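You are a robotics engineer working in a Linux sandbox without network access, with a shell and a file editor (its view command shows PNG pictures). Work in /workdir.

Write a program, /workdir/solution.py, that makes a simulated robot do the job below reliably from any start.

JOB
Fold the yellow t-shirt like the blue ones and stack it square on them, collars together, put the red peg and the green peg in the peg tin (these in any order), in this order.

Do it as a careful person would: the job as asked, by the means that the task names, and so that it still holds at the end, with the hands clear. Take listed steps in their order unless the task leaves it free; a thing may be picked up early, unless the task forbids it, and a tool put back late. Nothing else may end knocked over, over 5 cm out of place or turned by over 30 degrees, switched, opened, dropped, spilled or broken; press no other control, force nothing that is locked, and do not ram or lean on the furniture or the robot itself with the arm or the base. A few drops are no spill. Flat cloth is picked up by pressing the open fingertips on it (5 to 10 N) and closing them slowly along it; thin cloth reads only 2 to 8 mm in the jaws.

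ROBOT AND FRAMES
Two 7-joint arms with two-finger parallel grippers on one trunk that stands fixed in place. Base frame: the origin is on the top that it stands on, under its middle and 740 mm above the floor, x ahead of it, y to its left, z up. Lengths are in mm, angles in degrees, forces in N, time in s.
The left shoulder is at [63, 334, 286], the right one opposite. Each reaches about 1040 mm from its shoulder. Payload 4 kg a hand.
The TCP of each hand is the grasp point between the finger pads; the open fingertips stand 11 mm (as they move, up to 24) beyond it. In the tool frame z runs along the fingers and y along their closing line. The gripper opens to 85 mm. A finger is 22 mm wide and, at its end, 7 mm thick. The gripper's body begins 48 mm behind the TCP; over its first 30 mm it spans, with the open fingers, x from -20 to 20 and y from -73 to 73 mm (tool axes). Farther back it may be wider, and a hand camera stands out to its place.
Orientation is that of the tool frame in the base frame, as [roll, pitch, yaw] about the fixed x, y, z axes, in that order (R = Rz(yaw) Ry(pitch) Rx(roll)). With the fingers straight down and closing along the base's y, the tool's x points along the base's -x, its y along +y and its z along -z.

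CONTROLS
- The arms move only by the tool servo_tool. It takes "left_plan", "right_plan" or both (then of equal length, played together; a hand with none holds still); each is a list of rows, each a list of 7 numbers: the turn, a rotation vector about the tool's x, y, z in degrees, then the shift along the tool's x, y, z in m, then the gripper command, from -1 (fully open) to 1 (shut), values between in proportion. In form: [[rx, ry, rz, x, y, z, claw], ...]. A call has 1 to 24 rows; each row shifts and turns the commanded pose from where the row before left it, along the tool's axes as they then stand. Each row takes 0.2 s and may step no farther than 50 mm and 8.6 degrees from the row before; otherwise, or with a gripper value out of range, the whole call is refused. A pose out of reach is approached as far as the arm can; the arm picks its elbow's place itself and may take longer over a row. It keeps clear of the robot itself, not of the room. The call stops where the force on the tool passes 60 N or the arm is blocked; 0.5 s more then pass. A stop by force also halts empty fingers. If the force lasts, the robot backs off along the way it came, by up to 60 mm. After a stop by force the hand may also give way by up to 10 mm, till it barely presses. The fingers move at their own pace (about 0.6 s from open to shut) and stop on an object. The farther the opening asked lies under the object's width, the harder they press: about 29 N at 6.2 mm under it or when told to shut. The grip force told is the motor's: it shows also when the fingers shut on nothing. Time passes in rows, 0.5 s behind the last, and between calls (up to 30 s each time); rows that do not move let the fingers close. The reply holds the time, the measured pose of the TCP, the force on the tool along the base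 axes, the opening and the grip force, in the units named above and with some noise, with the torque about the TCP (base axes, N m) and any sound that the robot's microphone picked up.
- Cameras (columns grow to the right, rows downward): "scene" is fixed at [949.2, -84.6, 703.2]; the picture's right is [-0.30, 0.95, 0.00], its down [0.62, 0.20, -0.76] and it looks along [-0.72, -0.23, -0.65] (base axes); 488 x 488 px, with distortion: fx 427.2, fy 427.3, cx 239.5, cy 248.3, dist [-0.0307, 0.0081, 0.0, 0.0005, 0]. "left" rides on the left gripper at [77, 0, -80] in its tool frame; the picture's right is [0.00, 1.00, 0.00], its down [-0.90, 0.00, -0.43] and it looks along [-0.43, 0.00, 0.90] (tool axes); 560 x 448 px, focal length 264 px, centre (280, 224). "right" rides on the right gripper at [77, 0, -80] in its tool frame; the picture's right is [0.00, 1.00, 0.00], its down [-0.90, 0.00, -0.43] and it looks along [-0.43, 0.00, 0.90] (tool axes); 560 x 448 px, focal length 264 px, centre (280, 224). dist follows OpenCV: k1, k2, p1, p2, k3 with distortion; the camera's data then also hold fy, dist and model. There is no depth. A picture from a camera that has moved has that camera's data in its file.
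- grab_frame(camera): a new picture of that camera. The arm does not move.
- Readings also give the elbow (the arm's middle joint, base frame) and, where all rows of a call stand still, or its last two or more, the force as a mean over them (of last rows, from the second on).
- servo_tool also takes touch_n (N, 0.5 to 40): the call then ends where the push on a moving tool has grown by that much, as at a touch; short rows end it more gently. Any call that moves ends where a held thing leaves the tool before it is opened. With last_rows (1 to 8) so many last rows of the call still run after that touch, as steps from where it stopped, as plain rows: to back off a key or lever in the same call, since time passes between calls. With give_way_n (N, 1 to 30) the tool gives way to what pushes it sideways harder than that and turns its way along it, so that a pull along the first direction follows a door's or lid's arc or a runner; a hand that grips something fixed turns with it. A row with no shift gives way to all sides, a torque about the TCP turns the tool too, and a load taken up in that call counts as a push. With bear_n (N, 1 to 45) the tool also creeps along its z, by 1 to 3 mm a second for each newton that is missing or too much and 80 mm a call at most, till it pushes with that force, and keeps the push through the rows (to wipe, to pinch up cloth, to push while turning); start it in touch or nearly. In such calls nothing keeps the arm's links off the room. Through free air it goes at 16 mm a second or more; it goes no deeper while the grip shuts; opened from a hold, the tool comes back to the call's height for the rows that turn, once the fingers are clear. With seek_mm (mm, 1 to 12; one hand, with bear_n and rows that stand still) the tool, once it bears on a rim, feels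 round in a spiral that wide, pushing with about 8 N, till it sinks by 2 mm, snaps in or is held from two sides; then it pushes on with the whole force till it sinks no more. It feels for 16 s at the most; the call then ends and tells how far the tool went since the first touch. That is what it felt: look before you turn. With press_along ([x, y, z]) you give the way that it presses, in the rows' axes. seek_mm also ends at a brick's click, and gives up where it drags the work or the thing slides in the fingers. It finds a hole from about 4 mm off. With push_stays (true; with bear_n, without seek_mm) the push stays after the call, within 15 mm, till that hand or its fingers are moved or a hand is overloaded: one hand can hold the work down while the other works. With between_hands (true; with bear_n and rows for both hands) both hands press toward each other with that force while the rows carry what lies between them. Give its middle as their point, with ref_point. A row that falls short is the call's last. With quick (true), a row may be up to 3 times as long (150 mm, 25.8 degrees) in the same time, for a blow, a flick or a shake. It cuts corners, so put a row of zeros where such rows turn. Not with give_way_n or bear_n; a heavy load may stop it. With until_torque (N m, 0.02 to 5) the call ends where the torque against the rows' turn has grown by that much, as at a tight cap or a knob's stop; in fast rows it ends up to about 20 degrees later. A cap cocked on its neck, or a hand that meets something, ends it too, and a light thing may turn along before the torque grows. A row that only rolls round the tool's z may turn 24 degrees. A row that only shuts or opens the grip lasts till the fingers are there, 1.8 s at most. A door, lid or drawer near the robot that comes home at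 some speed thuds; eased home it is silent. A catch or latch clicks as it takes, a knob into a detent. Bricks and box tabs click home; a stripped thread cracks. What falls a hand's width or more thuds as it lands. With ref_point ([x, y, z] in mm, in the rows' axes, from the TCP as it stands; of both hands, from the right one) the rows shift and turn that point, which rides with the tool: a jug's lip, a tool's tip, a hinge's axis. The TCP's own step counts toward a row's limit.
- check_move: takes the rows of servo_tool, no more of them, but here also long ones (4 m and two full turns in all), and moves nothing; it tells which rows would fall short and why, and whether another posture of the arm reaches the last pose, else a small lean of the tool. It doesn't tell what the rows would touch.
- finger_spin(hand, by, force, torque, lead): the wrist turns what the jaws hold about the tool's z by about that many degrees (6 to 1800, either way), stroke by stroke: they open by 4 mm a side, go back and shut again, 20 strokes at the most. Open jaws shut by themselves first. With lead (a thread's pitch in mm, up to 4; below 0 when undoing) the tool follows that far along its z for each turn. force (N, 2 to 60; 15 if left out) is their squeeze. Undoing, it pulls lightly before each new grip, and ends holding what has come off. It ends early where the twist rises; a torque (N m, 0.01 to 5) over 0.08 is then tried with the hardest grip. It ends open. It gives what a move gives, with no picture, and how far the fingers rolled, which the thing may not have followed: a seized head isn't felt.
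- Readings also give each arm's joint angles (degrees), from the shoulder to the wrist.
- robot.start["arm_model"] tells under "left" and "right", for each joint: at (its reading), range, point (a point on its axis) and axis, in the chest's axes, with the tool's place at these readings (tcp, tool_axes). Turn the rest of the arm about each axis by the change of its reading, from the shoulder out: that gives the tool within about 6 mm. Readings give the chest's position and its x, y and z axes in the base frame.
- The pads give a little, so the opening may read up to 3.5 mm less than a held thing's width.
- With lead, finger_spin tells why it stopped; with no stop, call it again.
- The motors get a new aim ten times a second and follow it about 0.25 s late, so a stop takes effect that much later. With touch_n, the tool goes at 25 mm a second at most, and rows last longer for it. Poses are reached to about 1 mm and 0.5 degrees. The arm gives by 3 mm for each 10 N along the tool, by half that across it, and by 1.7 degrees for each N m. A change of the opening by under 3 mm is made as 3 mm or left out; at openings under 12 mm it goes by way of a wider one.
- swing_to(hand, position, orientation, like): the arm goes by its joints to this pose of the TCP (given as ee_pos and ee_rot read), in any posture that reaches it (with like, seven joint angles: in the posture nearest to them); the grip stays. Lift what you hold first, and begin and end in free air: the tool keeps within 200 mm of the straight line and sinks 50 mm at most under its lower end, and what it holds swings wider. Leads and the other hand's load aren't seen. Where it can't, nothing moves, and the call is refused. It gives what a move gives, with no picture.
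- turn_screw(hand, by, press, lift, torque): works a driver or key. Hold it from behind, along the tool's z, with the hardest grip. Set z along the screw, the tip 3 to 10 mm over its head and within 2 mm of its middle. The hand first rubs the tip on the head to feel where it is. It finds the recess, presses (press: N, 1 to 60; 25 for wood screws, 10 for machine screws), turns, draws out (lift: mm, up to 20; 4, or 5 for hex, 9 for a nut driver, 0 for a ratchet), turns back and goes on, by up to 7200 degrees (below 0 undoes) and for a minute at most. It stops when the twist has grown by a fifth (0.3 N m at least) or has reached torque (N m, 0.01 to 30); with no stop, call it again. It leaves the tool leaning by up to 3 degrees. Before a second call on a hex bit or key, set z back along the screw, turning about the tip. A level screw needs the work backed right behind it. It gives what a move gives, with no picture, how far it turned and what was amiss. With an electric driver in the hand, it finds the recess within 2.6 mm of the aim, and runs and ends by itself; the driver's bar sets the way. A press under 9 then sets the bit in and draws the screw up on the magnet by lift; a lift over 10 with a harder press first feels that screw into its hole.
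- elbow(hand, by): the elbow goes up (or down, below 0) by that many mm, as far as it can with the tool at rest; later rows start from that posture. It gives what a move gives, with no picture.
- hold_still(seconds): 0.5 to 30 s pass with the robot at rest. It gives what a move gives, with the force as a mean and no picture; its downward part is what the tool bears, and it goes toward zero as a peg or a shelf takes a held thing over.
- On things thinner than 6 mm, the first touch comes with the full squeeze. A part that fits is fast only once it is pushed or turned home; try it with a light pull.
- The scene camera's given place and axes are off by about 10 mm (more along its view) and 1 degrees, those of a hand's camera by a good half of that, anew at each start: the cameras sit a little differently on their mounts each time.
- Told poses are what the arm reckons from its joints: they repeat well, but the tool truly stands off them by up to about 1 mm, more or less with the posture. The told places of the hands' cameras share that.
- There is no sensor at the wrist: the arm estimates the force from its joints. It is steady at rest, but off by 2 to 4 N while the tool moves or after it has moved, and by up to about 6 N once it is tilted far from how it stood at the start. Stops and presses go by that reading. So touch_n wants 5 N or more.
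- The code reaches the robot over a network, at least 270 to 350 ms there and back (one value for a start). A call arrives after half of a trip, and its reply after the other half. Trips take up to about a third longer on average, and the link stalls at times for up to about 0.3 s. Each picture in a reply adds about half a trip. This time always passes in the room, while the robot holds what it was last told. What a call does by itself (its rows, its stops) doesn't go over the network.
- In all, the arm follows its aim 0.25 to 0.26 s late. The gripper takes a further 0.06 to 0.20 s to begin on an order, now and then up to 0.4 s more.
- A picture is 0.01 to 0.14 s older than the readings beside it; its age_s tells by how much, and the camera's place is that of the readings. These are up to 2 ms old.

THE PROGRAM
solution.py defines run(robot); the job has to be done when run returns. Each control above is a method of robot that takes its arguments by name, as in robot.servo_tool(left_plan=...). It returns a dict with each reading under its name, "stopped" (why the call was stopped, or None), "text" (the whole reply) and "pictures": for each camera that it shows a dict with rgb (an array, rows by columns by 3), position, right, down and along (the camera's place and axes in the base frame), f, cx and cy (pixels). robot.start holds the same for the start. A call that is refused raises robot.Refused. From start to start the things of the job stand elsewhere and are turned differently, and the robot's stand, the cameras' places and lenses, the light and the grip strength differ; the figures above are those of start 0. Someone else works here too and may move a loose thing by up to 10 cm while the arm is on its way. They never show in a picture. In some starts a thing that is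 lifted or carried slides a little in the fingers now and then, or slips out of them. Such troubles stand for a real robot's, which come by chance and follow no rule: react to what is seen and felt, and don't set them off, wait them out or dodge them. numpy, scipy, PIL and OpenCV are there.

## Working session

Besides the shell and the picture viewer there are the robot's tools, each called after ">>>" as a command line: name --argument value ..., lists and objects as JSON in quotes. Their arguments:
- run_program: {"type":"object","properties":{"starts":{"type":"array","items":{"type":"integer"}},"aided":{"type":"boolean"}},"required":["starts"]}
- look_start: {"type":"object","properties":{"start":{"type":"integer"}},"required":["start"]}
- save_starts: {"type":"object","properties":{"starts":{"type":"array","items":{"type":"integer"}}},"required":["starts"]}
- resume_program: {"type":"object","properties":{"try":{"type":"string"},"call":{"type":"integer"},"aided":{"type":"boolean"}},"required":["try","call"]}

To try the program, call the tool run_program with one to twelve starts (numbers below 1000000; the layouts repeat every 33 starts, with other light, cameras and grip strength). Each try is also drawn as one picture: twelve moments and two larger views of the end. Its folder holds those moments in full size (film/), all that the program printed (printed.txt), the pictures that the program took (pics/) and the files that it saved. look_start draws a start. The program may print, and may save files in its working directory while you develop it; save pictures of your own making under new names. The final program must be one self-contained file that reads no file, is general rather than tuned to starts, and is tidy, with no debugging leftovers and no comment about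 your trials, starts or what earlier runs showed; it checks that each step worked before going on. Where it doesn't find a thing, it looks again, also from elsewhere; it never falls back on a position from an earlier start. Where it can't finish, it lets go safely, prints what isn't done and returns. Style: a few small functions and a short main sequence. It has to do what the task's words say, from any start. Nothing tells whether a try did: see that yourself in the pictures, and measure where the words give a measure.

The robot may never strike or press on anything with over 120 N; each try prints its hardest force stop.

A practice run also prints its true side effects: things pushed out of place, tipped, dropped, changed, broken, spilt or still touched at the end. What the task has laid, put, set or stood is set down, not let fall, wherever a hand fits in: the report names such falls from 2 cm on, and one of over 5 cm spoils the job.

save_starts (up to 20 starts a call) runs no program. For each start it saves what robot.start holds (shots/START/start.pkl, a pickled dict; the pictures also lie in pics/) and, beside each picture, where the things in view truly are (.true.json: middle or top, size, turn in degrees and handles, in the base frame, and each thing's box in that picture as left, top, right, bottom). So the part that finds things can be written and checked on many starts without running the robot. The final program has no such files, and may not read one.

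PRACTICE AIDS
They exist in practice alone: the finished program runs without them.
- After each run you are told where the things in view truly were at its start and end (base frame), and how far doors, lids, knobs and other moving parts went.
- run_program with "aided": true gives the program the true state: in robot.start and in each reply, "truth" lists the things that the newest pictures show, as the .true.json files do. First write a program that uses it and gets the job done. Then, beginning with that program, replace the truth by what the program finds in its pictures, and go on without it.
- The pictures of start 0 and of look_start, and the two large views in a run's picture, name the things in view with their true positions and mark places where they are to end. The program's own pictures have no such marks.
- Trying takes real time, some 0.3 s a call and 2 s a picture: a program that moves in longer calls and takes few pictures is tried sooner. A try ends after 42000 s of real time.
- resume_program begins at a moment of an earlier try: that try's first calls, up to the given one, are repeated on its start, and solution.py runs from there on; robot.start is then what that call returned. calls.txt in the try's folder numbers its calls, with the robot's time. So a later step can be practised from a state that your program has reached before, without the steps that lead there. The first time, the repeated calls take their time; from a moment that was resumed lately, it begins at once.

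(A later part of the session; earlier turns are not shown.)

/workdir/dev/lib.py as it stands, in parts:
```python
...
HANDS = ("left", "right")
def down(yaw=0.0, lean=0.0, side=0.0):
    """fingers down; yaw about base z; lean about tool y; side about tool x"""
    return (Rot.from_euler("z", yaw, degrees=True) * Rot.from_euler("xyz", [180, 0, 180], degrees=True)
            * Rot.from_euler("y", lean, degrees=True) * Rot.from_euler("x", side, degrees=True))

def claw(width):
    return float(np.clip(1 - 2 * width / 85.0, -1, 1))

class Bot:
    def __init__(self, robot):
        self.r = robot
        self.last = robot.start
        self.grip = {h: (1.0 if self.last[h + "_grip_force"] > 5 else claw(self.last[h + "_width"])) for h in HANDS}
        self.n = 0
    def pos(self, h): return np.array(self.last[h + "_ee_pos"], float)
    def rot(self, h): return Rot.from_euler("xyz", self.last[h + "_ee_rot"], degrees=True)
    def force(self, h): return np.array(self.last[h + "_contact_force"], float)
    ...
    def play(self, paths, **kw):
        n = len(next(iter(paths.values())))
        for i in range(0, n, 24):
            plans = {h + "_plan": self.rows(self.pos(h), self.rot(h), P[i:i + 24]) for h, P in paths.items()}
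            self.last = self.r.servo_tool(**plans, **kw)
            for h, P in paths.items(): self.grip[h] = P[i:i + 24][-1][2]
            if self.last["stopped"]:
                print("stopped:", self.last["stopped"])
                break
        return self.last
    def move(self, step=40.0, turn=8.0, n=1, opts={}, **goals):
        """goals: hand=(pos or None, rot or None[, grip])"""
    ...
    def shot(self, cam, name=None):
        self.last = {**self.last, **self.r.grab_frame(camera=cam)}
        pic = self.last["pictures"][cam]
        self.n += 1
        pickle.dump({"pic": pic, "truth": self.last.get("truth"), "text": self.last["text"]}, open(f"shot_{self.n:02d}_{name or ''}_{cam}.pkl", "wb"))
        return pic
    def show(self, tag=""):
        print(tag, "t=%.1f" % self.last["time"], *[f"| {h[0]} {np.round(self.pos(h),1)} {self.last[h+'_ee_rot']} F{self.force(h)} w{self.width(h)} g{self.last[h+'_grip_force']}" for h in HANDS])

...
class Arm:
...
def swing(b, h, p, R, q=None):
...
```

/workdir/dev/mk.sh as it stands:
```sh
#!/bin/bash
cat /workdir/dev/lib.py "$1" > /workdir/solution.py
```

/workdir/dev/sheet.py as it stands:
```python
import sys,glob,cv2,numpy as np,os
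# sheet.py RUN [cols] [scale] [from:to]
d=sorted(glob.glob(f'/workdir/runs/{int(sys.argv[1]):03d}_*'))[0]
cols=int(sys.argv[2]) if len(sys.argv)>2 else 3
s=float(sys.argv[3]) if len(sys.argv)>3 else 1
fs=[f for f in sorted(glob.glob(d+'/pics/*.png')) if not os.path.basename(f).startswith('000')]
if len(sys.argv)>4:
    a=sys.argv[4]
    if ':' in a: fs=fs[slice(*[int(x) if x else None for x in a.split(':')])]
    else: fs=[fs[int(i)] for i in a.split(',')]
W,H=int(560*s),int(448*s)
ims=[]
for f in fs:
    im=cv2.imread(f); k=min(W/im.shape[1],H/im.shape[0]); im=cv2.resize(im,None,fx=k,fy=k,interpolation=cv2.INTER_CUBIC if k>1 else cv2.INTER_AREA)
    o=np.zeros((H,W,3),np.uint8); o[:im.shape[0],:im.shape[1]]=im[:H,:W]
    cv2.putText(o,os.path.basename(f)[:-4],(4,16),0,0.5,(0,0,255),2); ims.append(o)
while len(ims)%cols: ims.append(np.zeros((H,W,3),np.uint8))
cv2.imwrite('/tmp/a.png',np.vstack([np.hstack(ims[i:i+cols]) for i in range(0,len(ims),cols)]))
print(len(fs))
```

View /tmp/a.png

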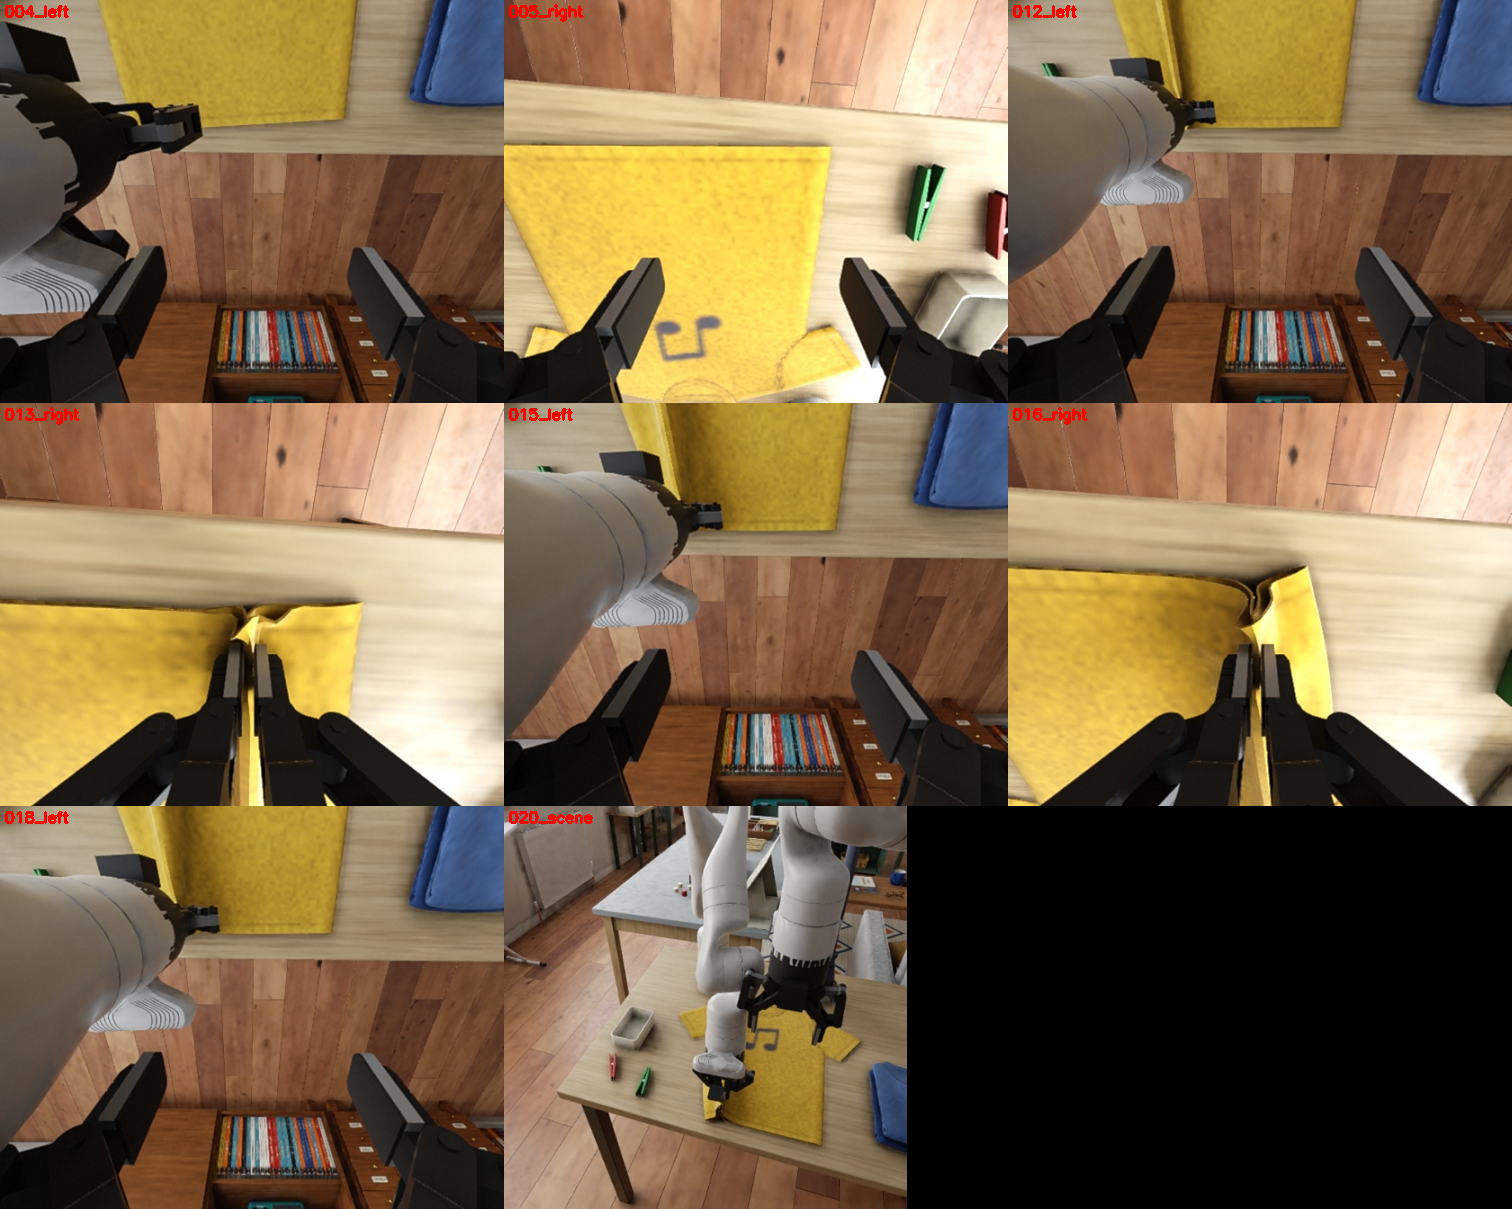

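```bash
cd /workdir; python3 -c "
import cv2,numpy as np
a=cv2.imread('runs/004_start0/pics/013_right.png')[150:350,170:430];b=cv2.imread('runs/004_start0/pics/016_right.png')[150:350,170:430]
cv2.imwrite('/tmp/a.png',cv2.resize(np.hstack([a,b]),None,fx=2.6,fy=2.6,interpolation=cv2.INTER_CUBIC))"
```

```text
(no output)
```

View /tmp/a.png

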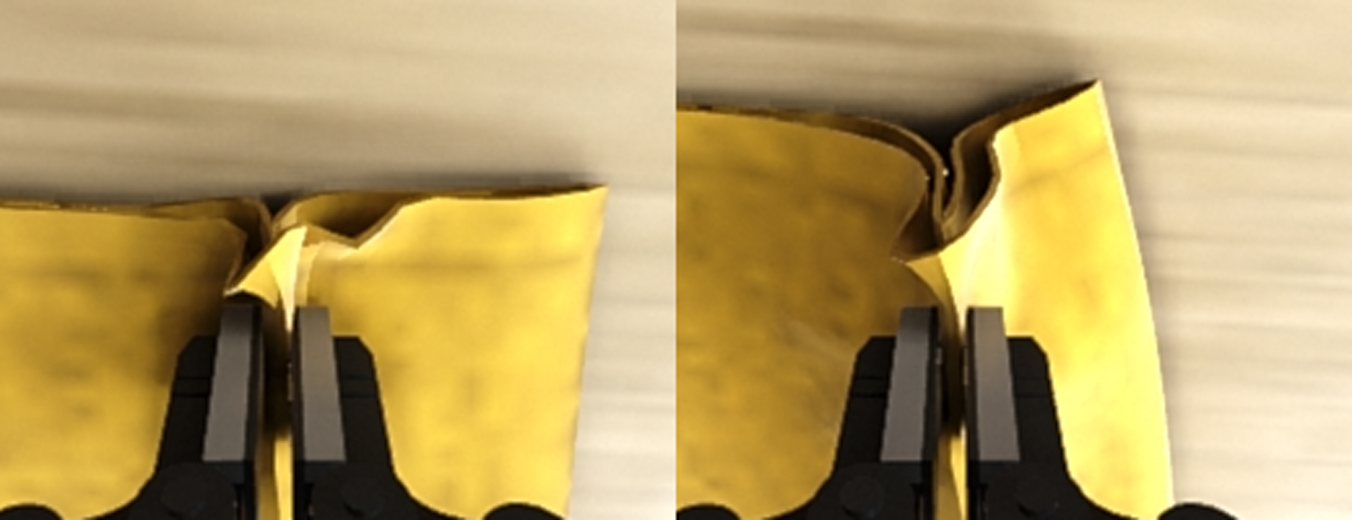

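```bash
cd /workdir; python3 - <<'EOF'
import re
s=open('dev/lib.py').read()
s=s.replace('''            if self.last["stopped"]:''','''            for l in self.last["text"].split("\\n"):
                if "out of reach" in l or "sound" in l or "heard" in l: print("  !", l)
            if self.last["stopped"]:''')
s=s.replace('''        self.n = 0
''','''        self.n = 0
        self.t0 = time.time()
''')
s=s.replace('''print(tag, "t=%.1f" % self.last["time"],''','''print(tag, "t=%.1f" % self.last["time"], "real %.0f" % (time.time() - self.t0),''')
s+='''
def joints(b): print("   q", b.last["left_joint angles"], b.last["right_joint angles"])
'''
open('dev/lib.py','w').write(s)
EOF
cat > dev/e3.py <<'EOF'

def run(robot):
    b = Bot(robot); b.arms = {h: Arm(robot.start, h) for h in HANDS}
    swing(b, "left", [300, 200, 300], down(180))
    swing(b, "right", [400, -100, 330], down(180, 10))
    b.shot("right"); b.shot("left")
    b.move(right=([250,-100,200], down(180,-20))); b.shot("right"); b.show()
    b.move(right=([250,-150,200], down(150,-20))); b.shot("right"); b.show()
    b.move(right=([490,-20,150], down(184))); b.show()
    b.move(left=([200,-20,200], down(184)));b.show()
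    H=70
    for A,B in [((104,-46,H),(484,-19,H)),((120,-130,200),(500,-110,200)),((135,40,H),(515,50,H)),((135,40,150),(515,50,150)),((135,-140,150),(515,-130,150)),((135,-140,H),(515,-130,H)),((135,30,200),(515,40,200)),((135,-140,H),(515,-130,H)),((117,-230,H),(497,-203,H))]:
        b.move(left=(A,down(184),claw(40)),right=(B,down(184),claw(40))); b.show(); joints(b)
        if A==(104,-46,H): b.shot("right"); b.shot("scene")
    b.move(left=([200,100,250],None),right=([450,-200,250],None)); b.show()
    swing(b,"left",[330,30,150],down(270)); swing(b,"right",[330,-200,150],down(90))
    b.move(left=([330,30,H],None),right=([330,-120,H],None)); b.show(); joints(b); b.shot("scene")
    b.move(left=([330,30,300],None),right=([330,-120,300],None)); b.show(); joints(b)
    L=lambda a: (Rot.from_euler("y",a,degrees=True)*down(270),Rot.from_euler("y",a,degrees=True)*down(90))
    for x,z,a in [(300,300,0),(250,300,15),(480,110,30),(250,300,30),(170,300,45),(380,110,45)]:
        b.move(left=([x,325,z],L(a)[0]),right=([x,175,z],L(a)[1])); b.show(f"{x,z,a}"); joints(b)
        if x in (480,170): b.shot("scene")
EOF
dev/mk.sh dev/e3.py
```

```text
(no output)
```

>>> run_program --starts '[6]' --aided true

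```text
start 6: the program ran to its end; ended at 84 s after 35 calls; force stops 0; side effects: none; picture: runs/005_start6/film.png
truly, at the start (base frame, mm): yellow t-shirt middle [289.0, -125.0, 2.0], its own corners (two of the hem, then the upper outer ends) [[532.0, -275.0, 2.0], [508.0, 57.0, 2.0], [157.0, 118.0, 3.0], [192.0, -385.0, 3.0]], the middle of its top edge [86.0, -140.0, 2.0], 100% lying open; red peg middle [501.0, -507.0, 8.0], turned -72.0 degrees; peg tin top [330.0, -475.0, 4.0], turned 90.0 degrees; green peg middle [472.0, -377.0, 8.0], turned -146.0 degrees; peg tin middle [330.0, -475.0, 20.0], turned 90.0 degrees; folded blue t-shirt middle [349.0, 222.0, 31.0], turned 89.0 degrees; folded blue t-shirt middle [351.0, 221.0, 10.0], turned 86.0 degrees
truly, at the end (base frame, mm): yellow t-shirt middle [289.0, -125.0, 2.0], its own corners (two of the hem, then the upper outer ends) [[532.0, -275.0, 2.0], [508.0, 57.0, 2.0], [157.0, 118.0, 3.0], [192.0, -385.0, 3.0]], the middle of its top edge [86.0, -140.0, 2.0], 100% lying open; red peg middle [501.0, -507.0, 8.0], turned -72.0 degrees; peg tin top [330.0, -475.0, 4.0], turned 90.0 degrees; green peg middle [472.0, -377.0, 8.0], turned -146.0 degrees; folded blue t-shirt middle [349.0, 222.0, 31.0], turned 89.0 degrees; folded blue t-shirt middle [351.0, 221.0, 10.0], turned 86.0 degrees; dark tray middle [345.0, 500.0, 13.0], turned 90.0 degrees
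126.1, 0.3, 41.1, -115.9] None
 t=64.3 real 181 | l [330.2  30.3  69.3] [-179.8, 0.1, 89.9] F[-0.5 -0.3  0.6] w40.3 g0.1 | r [ 330.8 -120.7   71.2] [-179.9, -0.1, -89.9] F[-0.5  0.8  0.6] w40.3 g0.0
   q [48.7, 32.8, 1.5, 113.2, -1.8, 34.1, -135.8] [37.3, 27.7, -0.4, 124.4, 0.7, 27.9, -128.2]
 t=67.1 real 187 | l [328.9  30.3 299.7] [-179.9, 0.1, 90.0] F[-0.1 -1.  -1.4] w40.3 g0.0 | r [ 328.5 -120.6  299.7] [-179.9, -0.1, -89.9] F[ 0.   0.  -1.1] w40.3 g0.1
   q [48.6, 13.7, 1.1, 92.0, -0.5, 74.3, -137.4] [37.6, 5.6, -0.2, 102.1, 0.1, 72.3, -127.8]
(300, 300, 0) t=69.8 real 192 | l [300. 324. 301.] [179.9, 0.0, 90.0] F[-0.5 -1.7  0.1] w40.3 g0.1 | r [301.  175.7 299.6] [180.0, -0.3, -89.9] F[-0.9  1.2 -0.2] w40.3 g0.0
   q [25.4, -9.6, 20.2, 115.9, 3.4, 73.1, -96.4] [62.0, 36.3, -5.3, 56.9, 3.2, 87.2, -156.3]
(250, 300, 15) t=72.0 real 196 | l [250.7 324.9 299.9] [-164.9, -0.1, 89.9] F[-0.1 -0.3  1. ] w40.3 g0.0 | r [250.8 175.8 300.1] [164.9, 0.4, -90.1] F[-0.1  0.4  0.3] w40.3 g0.0
   q [24.4, -4.2, 21.9, 113.8, 1.0, 85.2, -92.9] [57.3, 38.4, -9.5, 55.4, -8.0, 92.7, -155.0]
  ! right hand out of reach, approached as far as the arm can: row 7 (row 7: joint 4, 6 at its end (1 is at the shoulder); short by 13.0 mm and 1.0 degrees)
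(480, 110, 30) t=74.9 real 202 | l [451.2 325.2 133.3] [-151.9, 0.3, 90.0] F[-2.1 -0.1  0.9] w40.3 g0.0 | r [439.6 173.5 141.5] [152.8, 0.2, -90.3] F[-1.1  0.8  0.5] w40.3 g0.1
   q [14.0, 44.0, 24.0, 84.8, -13.1, 82.8, -77.1] [43.6, 79.0, -10.2, 2.1, -11.1, 117.2, -141.1]
(250, 300, 30) t=78.2 real 209 | l [249.  323.4 300.8] [-150.3, -0.3, 90.2] F[-1.6 -1.3 -0.2] w40.3 g0.0 | r [250.9 174.2 300.6] [150.0, 0.1, -90.0] F[-0.8  0.1  0.2] w40.3 g0.2
   q [24.1, 7.9, 26.4, 107.9, -1.8, 94.8, -87.0] [50.4, 45.7, -13.4, 47.7, -16.9, 102.0, -152.5]
(170, 300, 45) t=79.7 real 212 | l [170.3 325.4 299.6] [-134.7, -0.2, 89.7] F[-1.1 -0.7 -0.2] w40.3 g0.0 | r [169.7 175.  298.8] [135.0, 0.0, -90.0] F[-0.5  0.7  0.1] w40.3 g0.1
   q [23.0, 10.4, 25.9, 116.0, -1.1, 99.9, -85.2] [49.2, 46.0, -17.8, 57.4, -27.3, 99.0, -153.4]
  ! right hand out of reach, approached as far as the arm can: row 8 (row 8: joint 6 at its end (1 is at the shoulder); short by 13.0 mm and 0.0 degrees)
(380, 110, 45) t=83.8 real 220 | l [381.3 325.6 110.3] [-134.9, 0.0, 90.0] F[-3.4 -0.8 -0.3] w40.3 g0.1 | r [370.4 174.6 117.8] [135.0, 0.1, -90.0] F[-0.6 -0.1  0. ] w40.3 g0.1
   q [13.4, 51.5, 22.7, 86.7, -11.5, 90.4, -76.6] [41.4, 83.9, -40.5, 8.6, 4.2, 118.5, -146.2]
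```

```bash
cd /workdir; d=$(ls -d runs/* | tail -1); echo $d; cat $d/printed.txt; python3 dev/sheet.py 5 3 0.9
```

```text
runs/005_start6
swing left [ 27.  -4.  -1. 111.  -0.  72. -28.] 0 -> [29.9, -3.8, 1.8, 111.5, 0.0, 72.1, -27.9] None
swing right [ 39.   8.   1.  94.   6.  70. -40.] 0 -> [37.8, 8.3, -0.9, 94.2, 6.7, 69.8, -40.4] None
 t=18.6 real 49 | l [300.3 200.1 300.2] [179.8, -0.1, -0.2] F[1.1 0.  0.6] w85.3 g0.1 | r [ 249.6 -100.   200.3] [179.8, 20.0, -0.1] F[0.3 1.4 0.8] w85.3 g0.2
 t=20.7 real 55 | l [300.3 200.1 300.2] [179.8, -0.1, -0.2] F[ 1.1 -0.2  0.4] w85.3 g0.0 | r [ 250.7 -150.   200.2] [-179.7, 20.0, -30.3] F[-0.1  1.3  0.3] w85.3 g0.0
 t=23.6 real 62 | l [300.3 200.1 300.2] [179.8, -0.1, -0.2] F[ 1.1 -0.1  0.5] w85.3 g0.1 | r [488.5 -18.4 148.9] [179.8, 0.2, 4.2] F[-1.   1.6  0.3] w85.3 g0.0
 t=26.6 real 69 | l [200.7 -19.5 200.1] [-179.7, 0.0, 4.0] F[-0.8 -0.6  0.2] w85.3 g0.0 | r [488.7 -18.9 149.1] [-180.0, 0.1, 4.2] F[-0.7  0.9  0.3] w85.3 g0.1
 t=29.2 real 75 | l [103.9 -47.7  69.2] [179.8, 0.1, 4.0] F[-0.9 -1.7  0. ] w40.3 g0.1 | r [484.5 -19.   70.7] [-179.9, 0.0, 4.2] F[-1.8  1.1  0.9] w40.3 g0.1
   q [72.9, 31.9, -14.0, 117.4, 13.8, 32.0, -100.5] [36.8, 43.8, 1.3, 87.9, -1.3, 48.3, -30.8]
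 t=32.2 real 88 | l [ 120.3 -129.5  200.3] [-179.8, -0.2, 4.1] F[ 0.2 -0.6 -0.3] w40.3 g0.0 | r [ 499.3 -109.7  199.6] [179.8, 0.1, 3.7] F[-1.   1.8  1.3] w40.3 g0.1
   q [71.4, 28.0, -16.7, 91.6, 9.0, 61.9, -94.6] [27.5, 30.1, 1.6, 86.5, -0.7, 63.6, -22.2]
 t=34.2 real 95 | l [133.9  40.7  69.2] [-180.0, 0.2, 4.0] F[-1.3  0.  -0.3] w40.3 g0.0 | r [515.6  50.2  70.3] [180.0, 0.0, 4.1] F[-1.   0.8  0.7] w40.3 g0.1
   q [65.4, 25.5, -12.7, 131.9, 13.0, 23.6, -92.8] [40.5, 51.3, 1.4, 71.3, -1.3, 57.5, -34.8]
 t=35.9 real 98 | l [134.7  39.  150.3] [-180.0, 0.1, 4.0] F[-0.3 -0.8  0.3] w40.3 g0.0 | r [514.4  49.5 150.8] [-179.9, -0.1, 4.2] F[-0.3  0.8 -0.8] w40.3 g0.1
   q [58.3, 14.1, -20.2, 125.4, 7.1, 41.6, -87.2] [40.4, 45.6, 1.4, 66.9, -1.1, 67.4, -34.8]
 t=38.5 real 107 | l [ 135.9 -139.9  150.2] [179.9, -0.2, 4.0] F[ 0.6  0.2 -0.5] w40.3 g0.1 | r [ 515.  -128.6  149.7] [179.9, 0.2, 3.7] F[-0.5  0.6  0.5] w40.3 g0.1
   q [69.8, 33.0, -17.0, 93.8, 11.5, 54.8, -94.9] [24.5, 34.3, 1.2, 89.4, -0.8, 56.5, -19.3]
 t=40.7 real 114 | l [ 134.3 -140.    69.5] [179.9, -0.2, 4.0] F[-1.7  0.8  0.2] w40.3 g0.0 | r [ 515.  -131.4   69.9] [179.9, -0.3, 4.2] F[0.2 0.  0.9] w40.3 g0.1
   q [71.8, 40.2, -14.3, 98.6, 13.9, 42.9, -97.0] [24.2, 40.8, 1.0, 94.8, -0.7, 44.1, -18.7]
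 t=43.5 real 125 | l [135.5  29.6 200.6] [-179.9, 0.2, 4.0] F[-1.   0.1 -0.1] w40.3 g0.1 | r [515.9  39.5 199.9] [-179.8, 0.0, 4.2] F[-0.2  1.3 -0.2] w40.3 g0.0
   q [56.8, 9.6, -21.4, 118.6, 4.2, 52.6, -84.5] [39.5, 42.4, 1.5, 63.6, -1.2, 73.9, -33.9]
 t=46.5 real 138 | l [ 135.4 -139.9   70. ] [-179.9, 0.1, 4.0] F[-1.1 -1.7 -0.2] w40.3 g0.2 | r [ 513.6 -129.    70.7] [-179.8, 0.1, 3.8] F[-0.4  1.6  0. ] w40.3 g0.0
   q [70.8, 40.4, -15.3, 98.3, 14.3, 43.3, -97.0] [24.1, 40.9, 0.8, 94.5, -1.1, 44.7, -18.9]
 t=48.1 real 142 | l [ 116.9 -229.9   69.8] [-179.8, 0.1, 4.0] F[1.  1.  0.8] w40.3 g0.1 | r [ 497.1 -202.3   69.8] [179.8, 0.0, 3.9] F[ 0.5  1.9 -0.6] w40.3 g0.0
   q [76.3, 49.1, -14.3, 78.5, 13.2, 54.2, -97.6] [16.6, 37.2, 0.6, 103.1, -0.2, 39.8, -12.1]
 t=51.2 real 149 | l [199.4 101.8 249.4] [179.8, 0.1, 4.2] F[-0.9 -0.9  1. ] w40.3 g0.1 | r [ 449.2 -200.3  250.4] [179.7, -0.1, 3.9] F[-1.1  1.3 -0.2] w40.3 g0.0
swing left [  48.   24.   -0.  108.    0.   48. -138.] 0 -> [48.6, 24.0, 1.3, 108.1, -1.0, 48.0, -136.7] None
swing right [  25.   13.   -1.  126.    0.   41. -116.] 0 -> [25.5, 12.8, -0.2, 126.1, 0.3, 41.1, -115.9] None
 t=64.3 real 181 | l [330.2  30.3  69.3] [-179.8, 0.1, 89.9] F[-0.5 -0.3  0.6] w40.3 g0.1 | r [ 330.8 -120.7   71.2] [-179.9, -0.1, -89.9] F[-0.5  0.8  0.6] w40.3 g0.0
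   q [48.7, 32.8, 1.5, 113.2, -1.8, 34.1, -135.8] [37.3, 27.7, -0.4, 124.4, 0.7, 27.9, -128.2]
 t=67.1 real 187 | l [328.9  30.3 299.7] [-179.9, 0.1, 90.0] F[-0.1 -1.  -1.4] w40.3 g0.0 | r [ 328.5 -120.6  299.7] [-179.9, -0.1, -89.9] F[ 0.   0.  -1.1] w40.3 g0.1
   q [48.6, 13.7, 1.1, 92.0, -0.5, 74.3, -137.4] [37.6, 5.6, -0.2, 102.1, 0.1, 72.3, -127.8]
(300, 300, 0) t=69.8 real 192 | l [300. 324. 301.] [179.9, 0.0, 90.0] F[-0.5 -1.7  0.1] w40.3 g0.1 | r [301.  175.7 299.6] [180.0, -0.3, -89.9] F[-0.9  1.2 -0.2] w40.3 g0.0
   q [25.4, -9.6, 20.2, 115.9, 3.4, 73.1, -96.4] [62.0, 36.3, -5.3, 56.9, 3.2, 87.2, -156.3]
(250, 300, 15) t=72.0 real 196 | l [250.7 324.9 299.9] [-164.9, -0.1, 89.9] F[-0.1 -0.3  1. ] w40.3 g0.0 | r [250.8 175.8 300.1] [164.9, 0.4, -90.1] F[-0.1  0.4  0.3] w40.3 g0.0
   q [24.4, -4.2, 21.9, 113.8, 1.0, 85.2, -92.9] [57.3, 38.4, -9.5, 55.4, -8.0, 92.7, -155.0]
  ! right hand out of reach, approached as far as the arm can: row 7 (row 7: joint 4, 6 at its end (1 is at the shoulder); short by 13.0 mm and 1.0 degrees)
(480, 110, 30) t=74.9 real 202 | l [451.2 325.2 133.3] [-151.9, 0.3, 90.0] F[-2.1 -0.1  0.9] w40.3 g0.0 | r [439.6 173.5 141.5] [152.8, 0.2, -90.3] F[-1.1  0.8  0.5] w40.3 g0.1
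   q [14.0, 44.0, 24.0, 84.8, -13.1, 82.8, -77.1] [43.6, 79.0, -10.2, 2.1, -11.1, 117.2, -141.1]
(250, 300, 30) t=78.2 real 209 | l [249.  323.4 300.8] [-150.3, -0.3, 90.2] F[-1.6 -1.3 -0.2] w40.3 g0.0 | r [250.9 174.2 300.6] [150.0, 0.1, -90.0] F[-0.8  0.1  0.2] w40.3 g0.2
   q [24.1, 7.9, 26.4, 107.9, -1.8, 94.8, -87.0] [50.4, 45.7, -13.4, 47.7, -16.9, 102.0, -152.5]
(170, 300, 45) t=79.7 real 212 | l [170.3 325.4 299.6] [-134.7, -0.2, 89.7] F[-1.1 -0.7 -0.2] w40.3 g0.0 | r [169.7 175.  298.8] [135.0, 0.0, -90.0] F[-0.5  0.7  0.1] w40.3 g0.1
   q [23.0, 10.4, 25.9, 116.0, -1.1, 99.9, -85.2] [49.2, 46.0, -17.8, 57.4, -27.3, 99.0, -153.4]
  ! right hand out of reach, approached as far as the arm can: row 8 (row 8: joint 6 at its end (1 is at the shoulder); short by 13.0 mm and 0.0 degrees)
(380, 110, 45) t=83.8 real 220 | l [381.3 325.6 110.3] [-134.9, 0.0, 90.0] F[-3.4 -0.8 -0.3] w40.3 g0.1 | r [370.4 174.6 117.8] [135.0, 0.1, -90.0] F[-0.6 -0.1  0. ] w40.3 g0.1
   q [13.4, 51.5, 22.7, 86.7, -11.5, 90.4, -76.6] [41.4, 83.9, -40.5, 8.6, 4.2, 118.5, -146.2]
9
```

View /tmp/a.png

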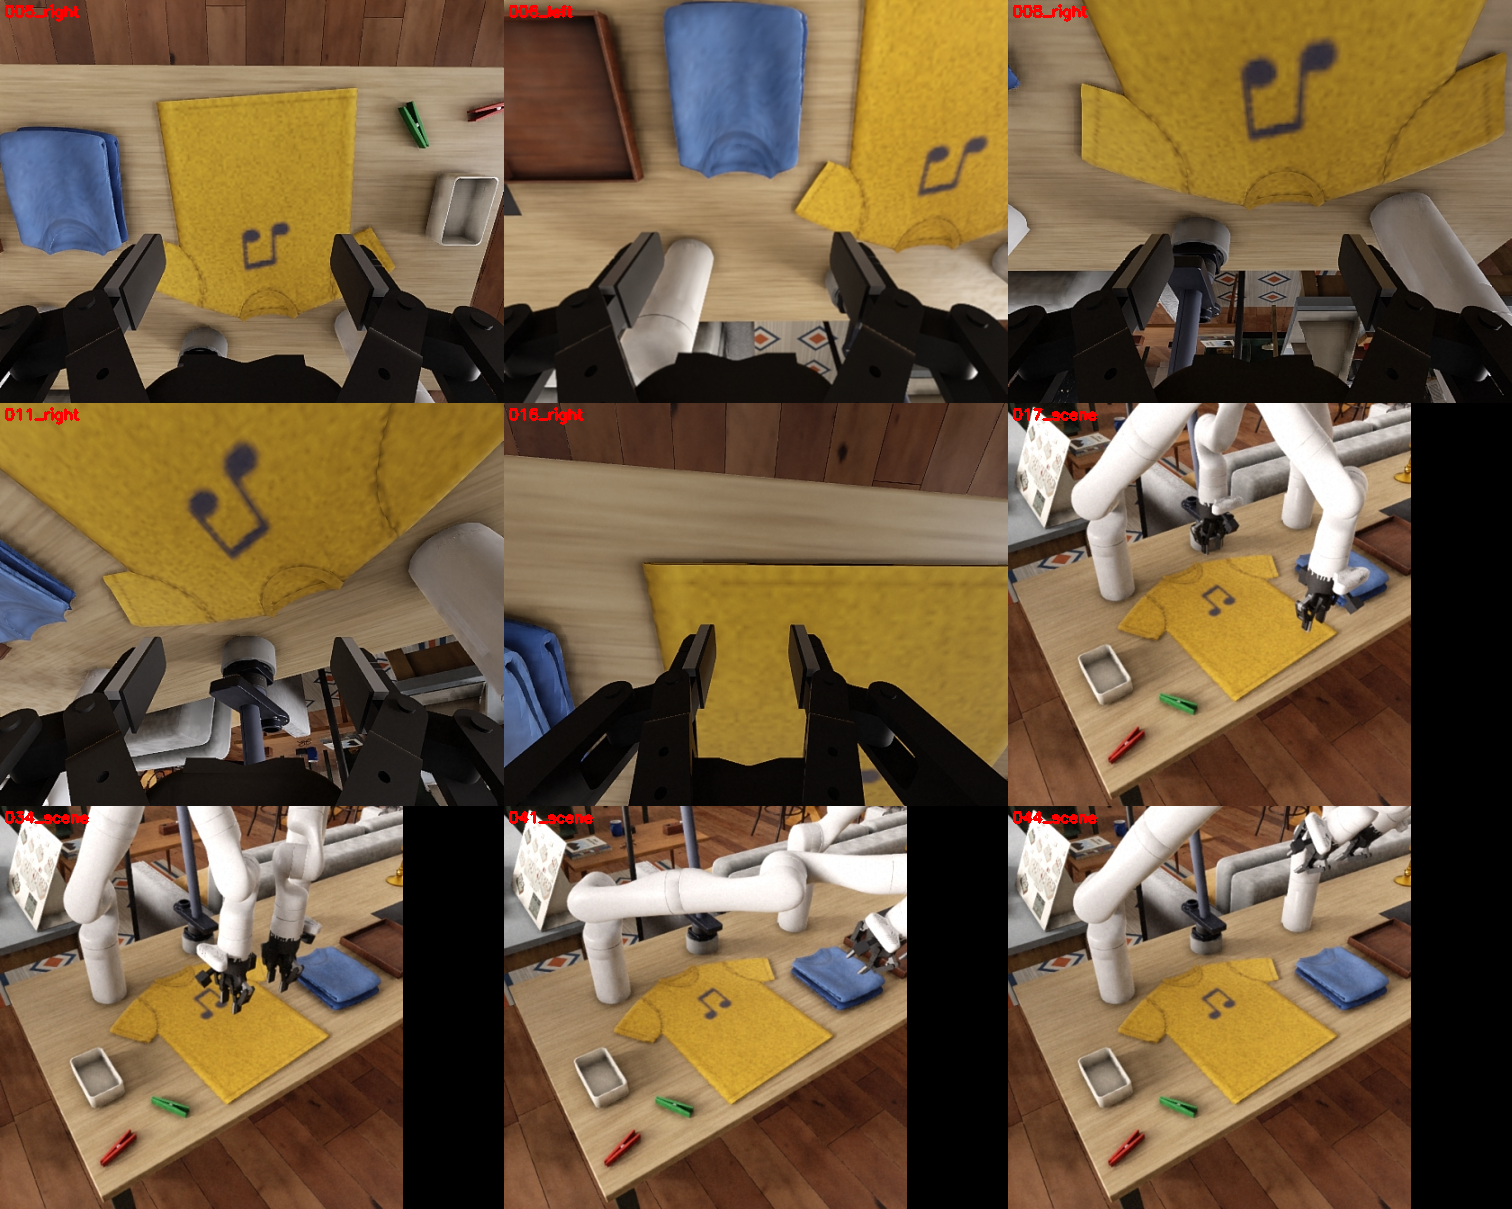

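```bash
cd /workdir; python3 - <<'EOF'
import pickle,numpy as np,cv2
from scipy.spatial.transform import Rotation as Rot
ims=[]
for i in range(20):
    d=pickle.load(open(f'shots/{i}/start.pkl','rb'))
    for h in ('left','right'):
        p=d['pictures'][h]; R=Rot.from_euler('xyz',d[h+'_ee_rot'],degrees=True)
        print(i,h,np.round(R.inv().apply(p['position']-np.array(d[h+'_ee_pos'])),0),np.round(R.inv().apply(p['along']),2),np.round(R.inv().apply(p['right']),2),p['f'],p['cx'],p['cy'],p['rgb'].shape,p.get('dist'),d[h+'_ee_pos'],np.round(d[h+'_joint angles']))
        ims.append(cv2.resize(p['rgb'][...,::-1],(240,192),interpolation=cv2.INTER_AREA))
ims+= [ims[0]*0]*2
cv2.imwrite('/tmp/a.png',np.vstack([np.hstack(ims[k*6:k*6+6]) for k in range(7)]))
EOF
```

```text
0 left [ 77.  -0. -80.] [-0.43 -0.    0.9 ] [-0.  1. -0.] 264.5 280.0 224.0 (448, 560, 3) None [536.7, -84.9, 314.4] [ 38.  52. -15.  25.  12. 104. 136.]
0 right [ 77.  -0. -80.] [-0.43  0.    0.9 ] [-0.  1. -0.] 264.5 280.0 224.0 (448, 560, 3) None [448.9, -604.1, 257.7] [ -21.   25.   21.   84.   -9.   72. -136.]
1 left [ 77.   0. -80.] [-0.43 -0.    0.9 ] [0. 1. 0.] 264.5 280.0 224.0 (448, 560, 3) None [539.9, -60.8, 290.9] [ 34.  48. -16.  38.  11.  95. 136.]
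1 right [ 77.   0. -80.] [-0.43  0.    0.9 ] [ 0.  1. -0.] 264.5 280.0 224.0 (448, 560, 3) None [364.4, -560.4, 342.2] [ -20.   10.   20.   90.   -3.   81. -139.]
2 left [ 77.   0. -79.] [-0.43  0.    0.9 ] [ 0.  1. -0.] 264.5 280.0 224.0 (448, 560, 3) None [375.6, -17.1, 235.4] [ 37.  26. -15.  87.   7.  68. 126.]
2 right [ 77.   0. -80.] [-0.43  0.    0.9 ] [ 0.  1. -0.] 264.5 280.0 224.0 (448, 560, 3) None [445.5, -464.4, 326.1] [  24.   19.   60.   89.  -17.   82. -143.]
3 left [ 77.  -0. -79.] [-0.43 -0.    0.9 ] [-0.  1.  0.] 264.5 280.0 224.0 (448, 560, 3) None [542.9, -21.7, 281.0] [ 31.  43. -12.  48.   8.  89. 140.]
3 right [ 77.  -0. -80.] [-0.43 -0.    0.9 ] [0. 1. 0.] 264.5 280.0 224.0 (448, 560, 3) None [463.1, -570.8, 257.2] [ -13.   25.   28.   86.  -12.   72. -138.]
4 left [ 77.   0. -80.] [-0.43  0.    0.9 ] [-0.  1. -0.] 264.5 280.0 224.0 (448, 560, 3) None [542.5, -34.0, 281.1] [ 32.  44. -12.  46.   8.  90. 139.]
4 right [ 77.   0. -80.] [-0.43  0.    0.9 ] [-0.  1. -0.] 264.5 280.0 224.0 (448, 560, 3) None [457.7, -487.0, 248.4] [  10.   23.   45.   95.  -17.   69. -141.]
5 left [ 77.  -0. -79.] [-0.43 -0.    0.9 ] [0. 1. 0.] 264.5 280.0 224.0 (448, 560, 3) None [374.5, -36.7, 328.2] [ 52.  24.   4.  72.  -2.  84. 132.]
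5 right [ 77.   0. -80.] [-0.43  0.    0.9 ] [ 0.  1. -0.] 264.5 280.0 224.0 (448, 560, 3) None [492.2, -554.3, 302.4] [  -3.   28.   41.   76.  -18.   82. -137.]
6 left [ 78.   0. -79.] [-0.43 -0.    0.9 ] [-0.  1.  0.] 264.5 280.0 224.0 (448, 560, 3) None [543.3, -16.2, 301.4] [ 35.  42.  -2.  46.   2.  92. 144.]
6 right [ 77.   0. -80.] [-0.43 -0.    0.9 ] [-0.  1.  0.] 264.5 280.0 224.0 (448, 560, 3) None [482.4, -577.7, 246.4] [ -12.   29.   29.   83.  -14.   72. -137.]
7 left [ 77.   0. -79.] [-0.43 -0.    0.9 ] [-0.  1.  0.] 264.5 280.0 224.0 (448, 560, 3) None [374.8, -33.8, 329.5] [ 35.  26. -24.  72.  10.  85. 123.]
7 right [ 76.   0. -80.] [-0.43 -0.    0.9 ] [-0.  1.  0.] 264.5 280.0 224.0 (448, 560, 3) None [392.7, -521.7, 315.8] [  -3.   11.   34.   94.   -6.   77. -143.]
8 left [ 77.  -0. -80.] [-0.43 -0.    0.9 ] [-0.  1.  0.] 264.5 280.0 224.0 (448, 560, 3) None [376.4, -11.0, 259.8] [ 44.  24.  -4.  86.   2.  71. 132.]
8 right [ 77.  -0. -80.] [-0.43  0.    0.9 ] [-0.  1. -0.] 264.5 280.0 224.0 (448, 560, 3) None [417.0, -626.0, 329.0] [ -26.   21.   21.   77.   -8.   83. -133.]
9 left [ 77.  -0. -79.] [-0.43  0.    0.9 ] [-0.  1. -0.] 264.5 280.0 224.0 (448, 560, 3) None [368.9, -74.4, 333.4] [ 53.  28.   0.  65.  -0.  87. 128.]
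9 right [ 77.  -0. -80.] [-0.43  0.    0.9 ] [-0.  1. -0.] 264.5 280.0 224.0 (448, 560, 3) None [387.7, -492.5, 322.0] [   2.    8.   34.   96.   -5.   77. -148.]
10 left [ 81.   0. -77.] [-0.43  0.    0.9 ] [ 0.  1. -0.] 264.5 280.0 224.0 (448, 560, 3) None [540.0, -58.4, 295.8] [ 34.  47. -15.  38.  11.  96. 136.]
10 right [ 77.   0. -80.] [-0.43 -0.    0.9 ] [0. 1. 0.] 264.5 280.0 224.0 (448, 560, 3) None [450.4, -603.3, 300.3] [ -16.   25.   30.   79.  -12.   80. -134.]
11 left [ 77.  -0. -80.] [-0.43  0.    0.9 ] [ 0.  1. -0.] 264.5 280.0 224.0 (448, 560, 3) None [368.8, -74.4, 342.0] [ 54.  28.   3.  64.  -1.  89. 128.]
11 right [ 77.  -0. -80.] [-0.43  0.    0.9 ] [ 0.  1. -0.] 264.5 280.0 224.0 (448, 560, 3) None [405.4, -422.3, 283.0] [  47.   24.   88.  104.  -25.   76. -134.]
12 left [ 77.   1. -80.] [-0.43 -0.    0.9 ] [0. 1. 0.] 264.5 280.0 224.0 (448, 560, 3) None [375.7, -12.6, 276.4] [ 34.  24. -20.  83.   9.  74. 125.]
12 right [ 77.   0. -80.] [-0.43  0.    0.9 ] [0. 1. 0.] 264.5 280.0 224.0 (448, 560, 3) None [442.4, -485.7, 290.6] [  11.   18.   46.   93.  -13.   75. -144.]
13 left [ 77.   0. -79.] [-0.43 -0.    0.9 ] [-0.  1.  0.] 264.5 280.0 224.0 (448, 560, 3) None [543.6, -15.8, 296.3] [ 32.  42.  -8.  47.   6.  91. 142.]
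13 right [ 77.   0. -80.] [-0.43 -0.    0.9 ] [-0.  1.  0.] 264.5 280.0 224.0 (448, 560, 3) None [473.3, -504.1, 293.1] [   6.   23.   44.   86.  -16.   78. -142.]
14 left [ 77.  -0. -79.] [-0.43  0.    0.9 ] [ 0.  1. -0.] 264.5 280.0 224.0 (448, 560, 3) None [543.5, -24.1, 282.3] [ 33.  43.  -9.  48.   6.  89. 141.]
14 right [ 74.  -0. -74.] [-0.43  0.    0.9 ] [ 0.  1. -0.] 264.5 280.0 224.0 (448, 560, 3) None [393.8, -582.9, 310.1] [ -24.   16.   17.   88.   -5.   77. -138.]
15 left [ 77.  -0. -79.] [-0.43  0.    0.9 ] [-0.  1. -0.] 264.5 280.0 224.0 (448, 560, 3) None [540.2, -58.6, 324.4] [ 35.  48. -16.  30.  12. 102. 137.]
15 right [ 77.  -1. -80.] [-0.43  0.    0.9 ] [-0.  1. -0.] 264.5 280.0 224.0 (448, 560, 3) None [454.0, -599.3, 281.8] [ -20.   25.   22.   81.   -9.   76. -137.]
16 left [ 77.  -0. -79.] [-0.43  0.    0.9 ] [ 0.  1. -0.] 264.5 280.0 224.0 (448, 560, 3) None [375.8, -21.0, 268.7] [ 36.  26. -19.  82.   8.  74. 125.]
16 right [ 77.  -0. -80.] [-0.43  0.    0.9 ] [ 0.  1. -0.] 264.5 280.0 224.0 (448, 560, 3) None [421.2, -464.3, 263.5] [  22.   18.   56.  101.  -16.   70. -142.]
17 left [ 77.   0. -79.] [-0.43  0.    0.9 ] [ 0.  1. -0.] 264.5 280.0 224.0 (448, 560, 3) None [539.3, -66.7, 291.9] [ 41.  47.   4.  37.  -3.  96. 142.]
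17 right [ 77.   0. -80.] [-0.43  0.    0.9 ] [0. 1. 0.] 264.5 280.0 224.0 (448, 560, 3) None [428.4, -562.6, 244.9] [ -12.   22.   28.   94.  -11.   67. -137.]
18 left [ 77.  -0. -79.] [-0.43  0.    0.9 ] [-0.  1. -0.] 264.5 280.0 224.0 (448, 560, 3) None [542.7, -32.1, 288.9] [ 33.  44.  -9.  45.   6.  91. 140.]
18 right [ 77.   0. -80.] [-0.43 -0.    0.9 ] [-0.  1. -0.] 264.5 280.0 224.0 (448, 560, 3) None [417.8, -625.7, 289.3] [ -31.   22.   14.   82.   -5.   76. -136.]
19 left [ 77.   0. -80.] [-0.43 -0.    0.9 ] [-0.  1.  0.] 264.5 280.0 224.0 (448, 560, 3) None [375.7, -23.8, 268.7] [ 36.  26. -19.  82.   8.  74. 124.]
19 right [ 77.   0. -80.] [-0.43 -0.    0.9 ] [-0.  1. -0.] 264.5 280.0 224.0 (448, 560, 3) None [413.1, -567.9, 270.9] [ -16.   18.   25.   92.   -8.   71. -138.]
```

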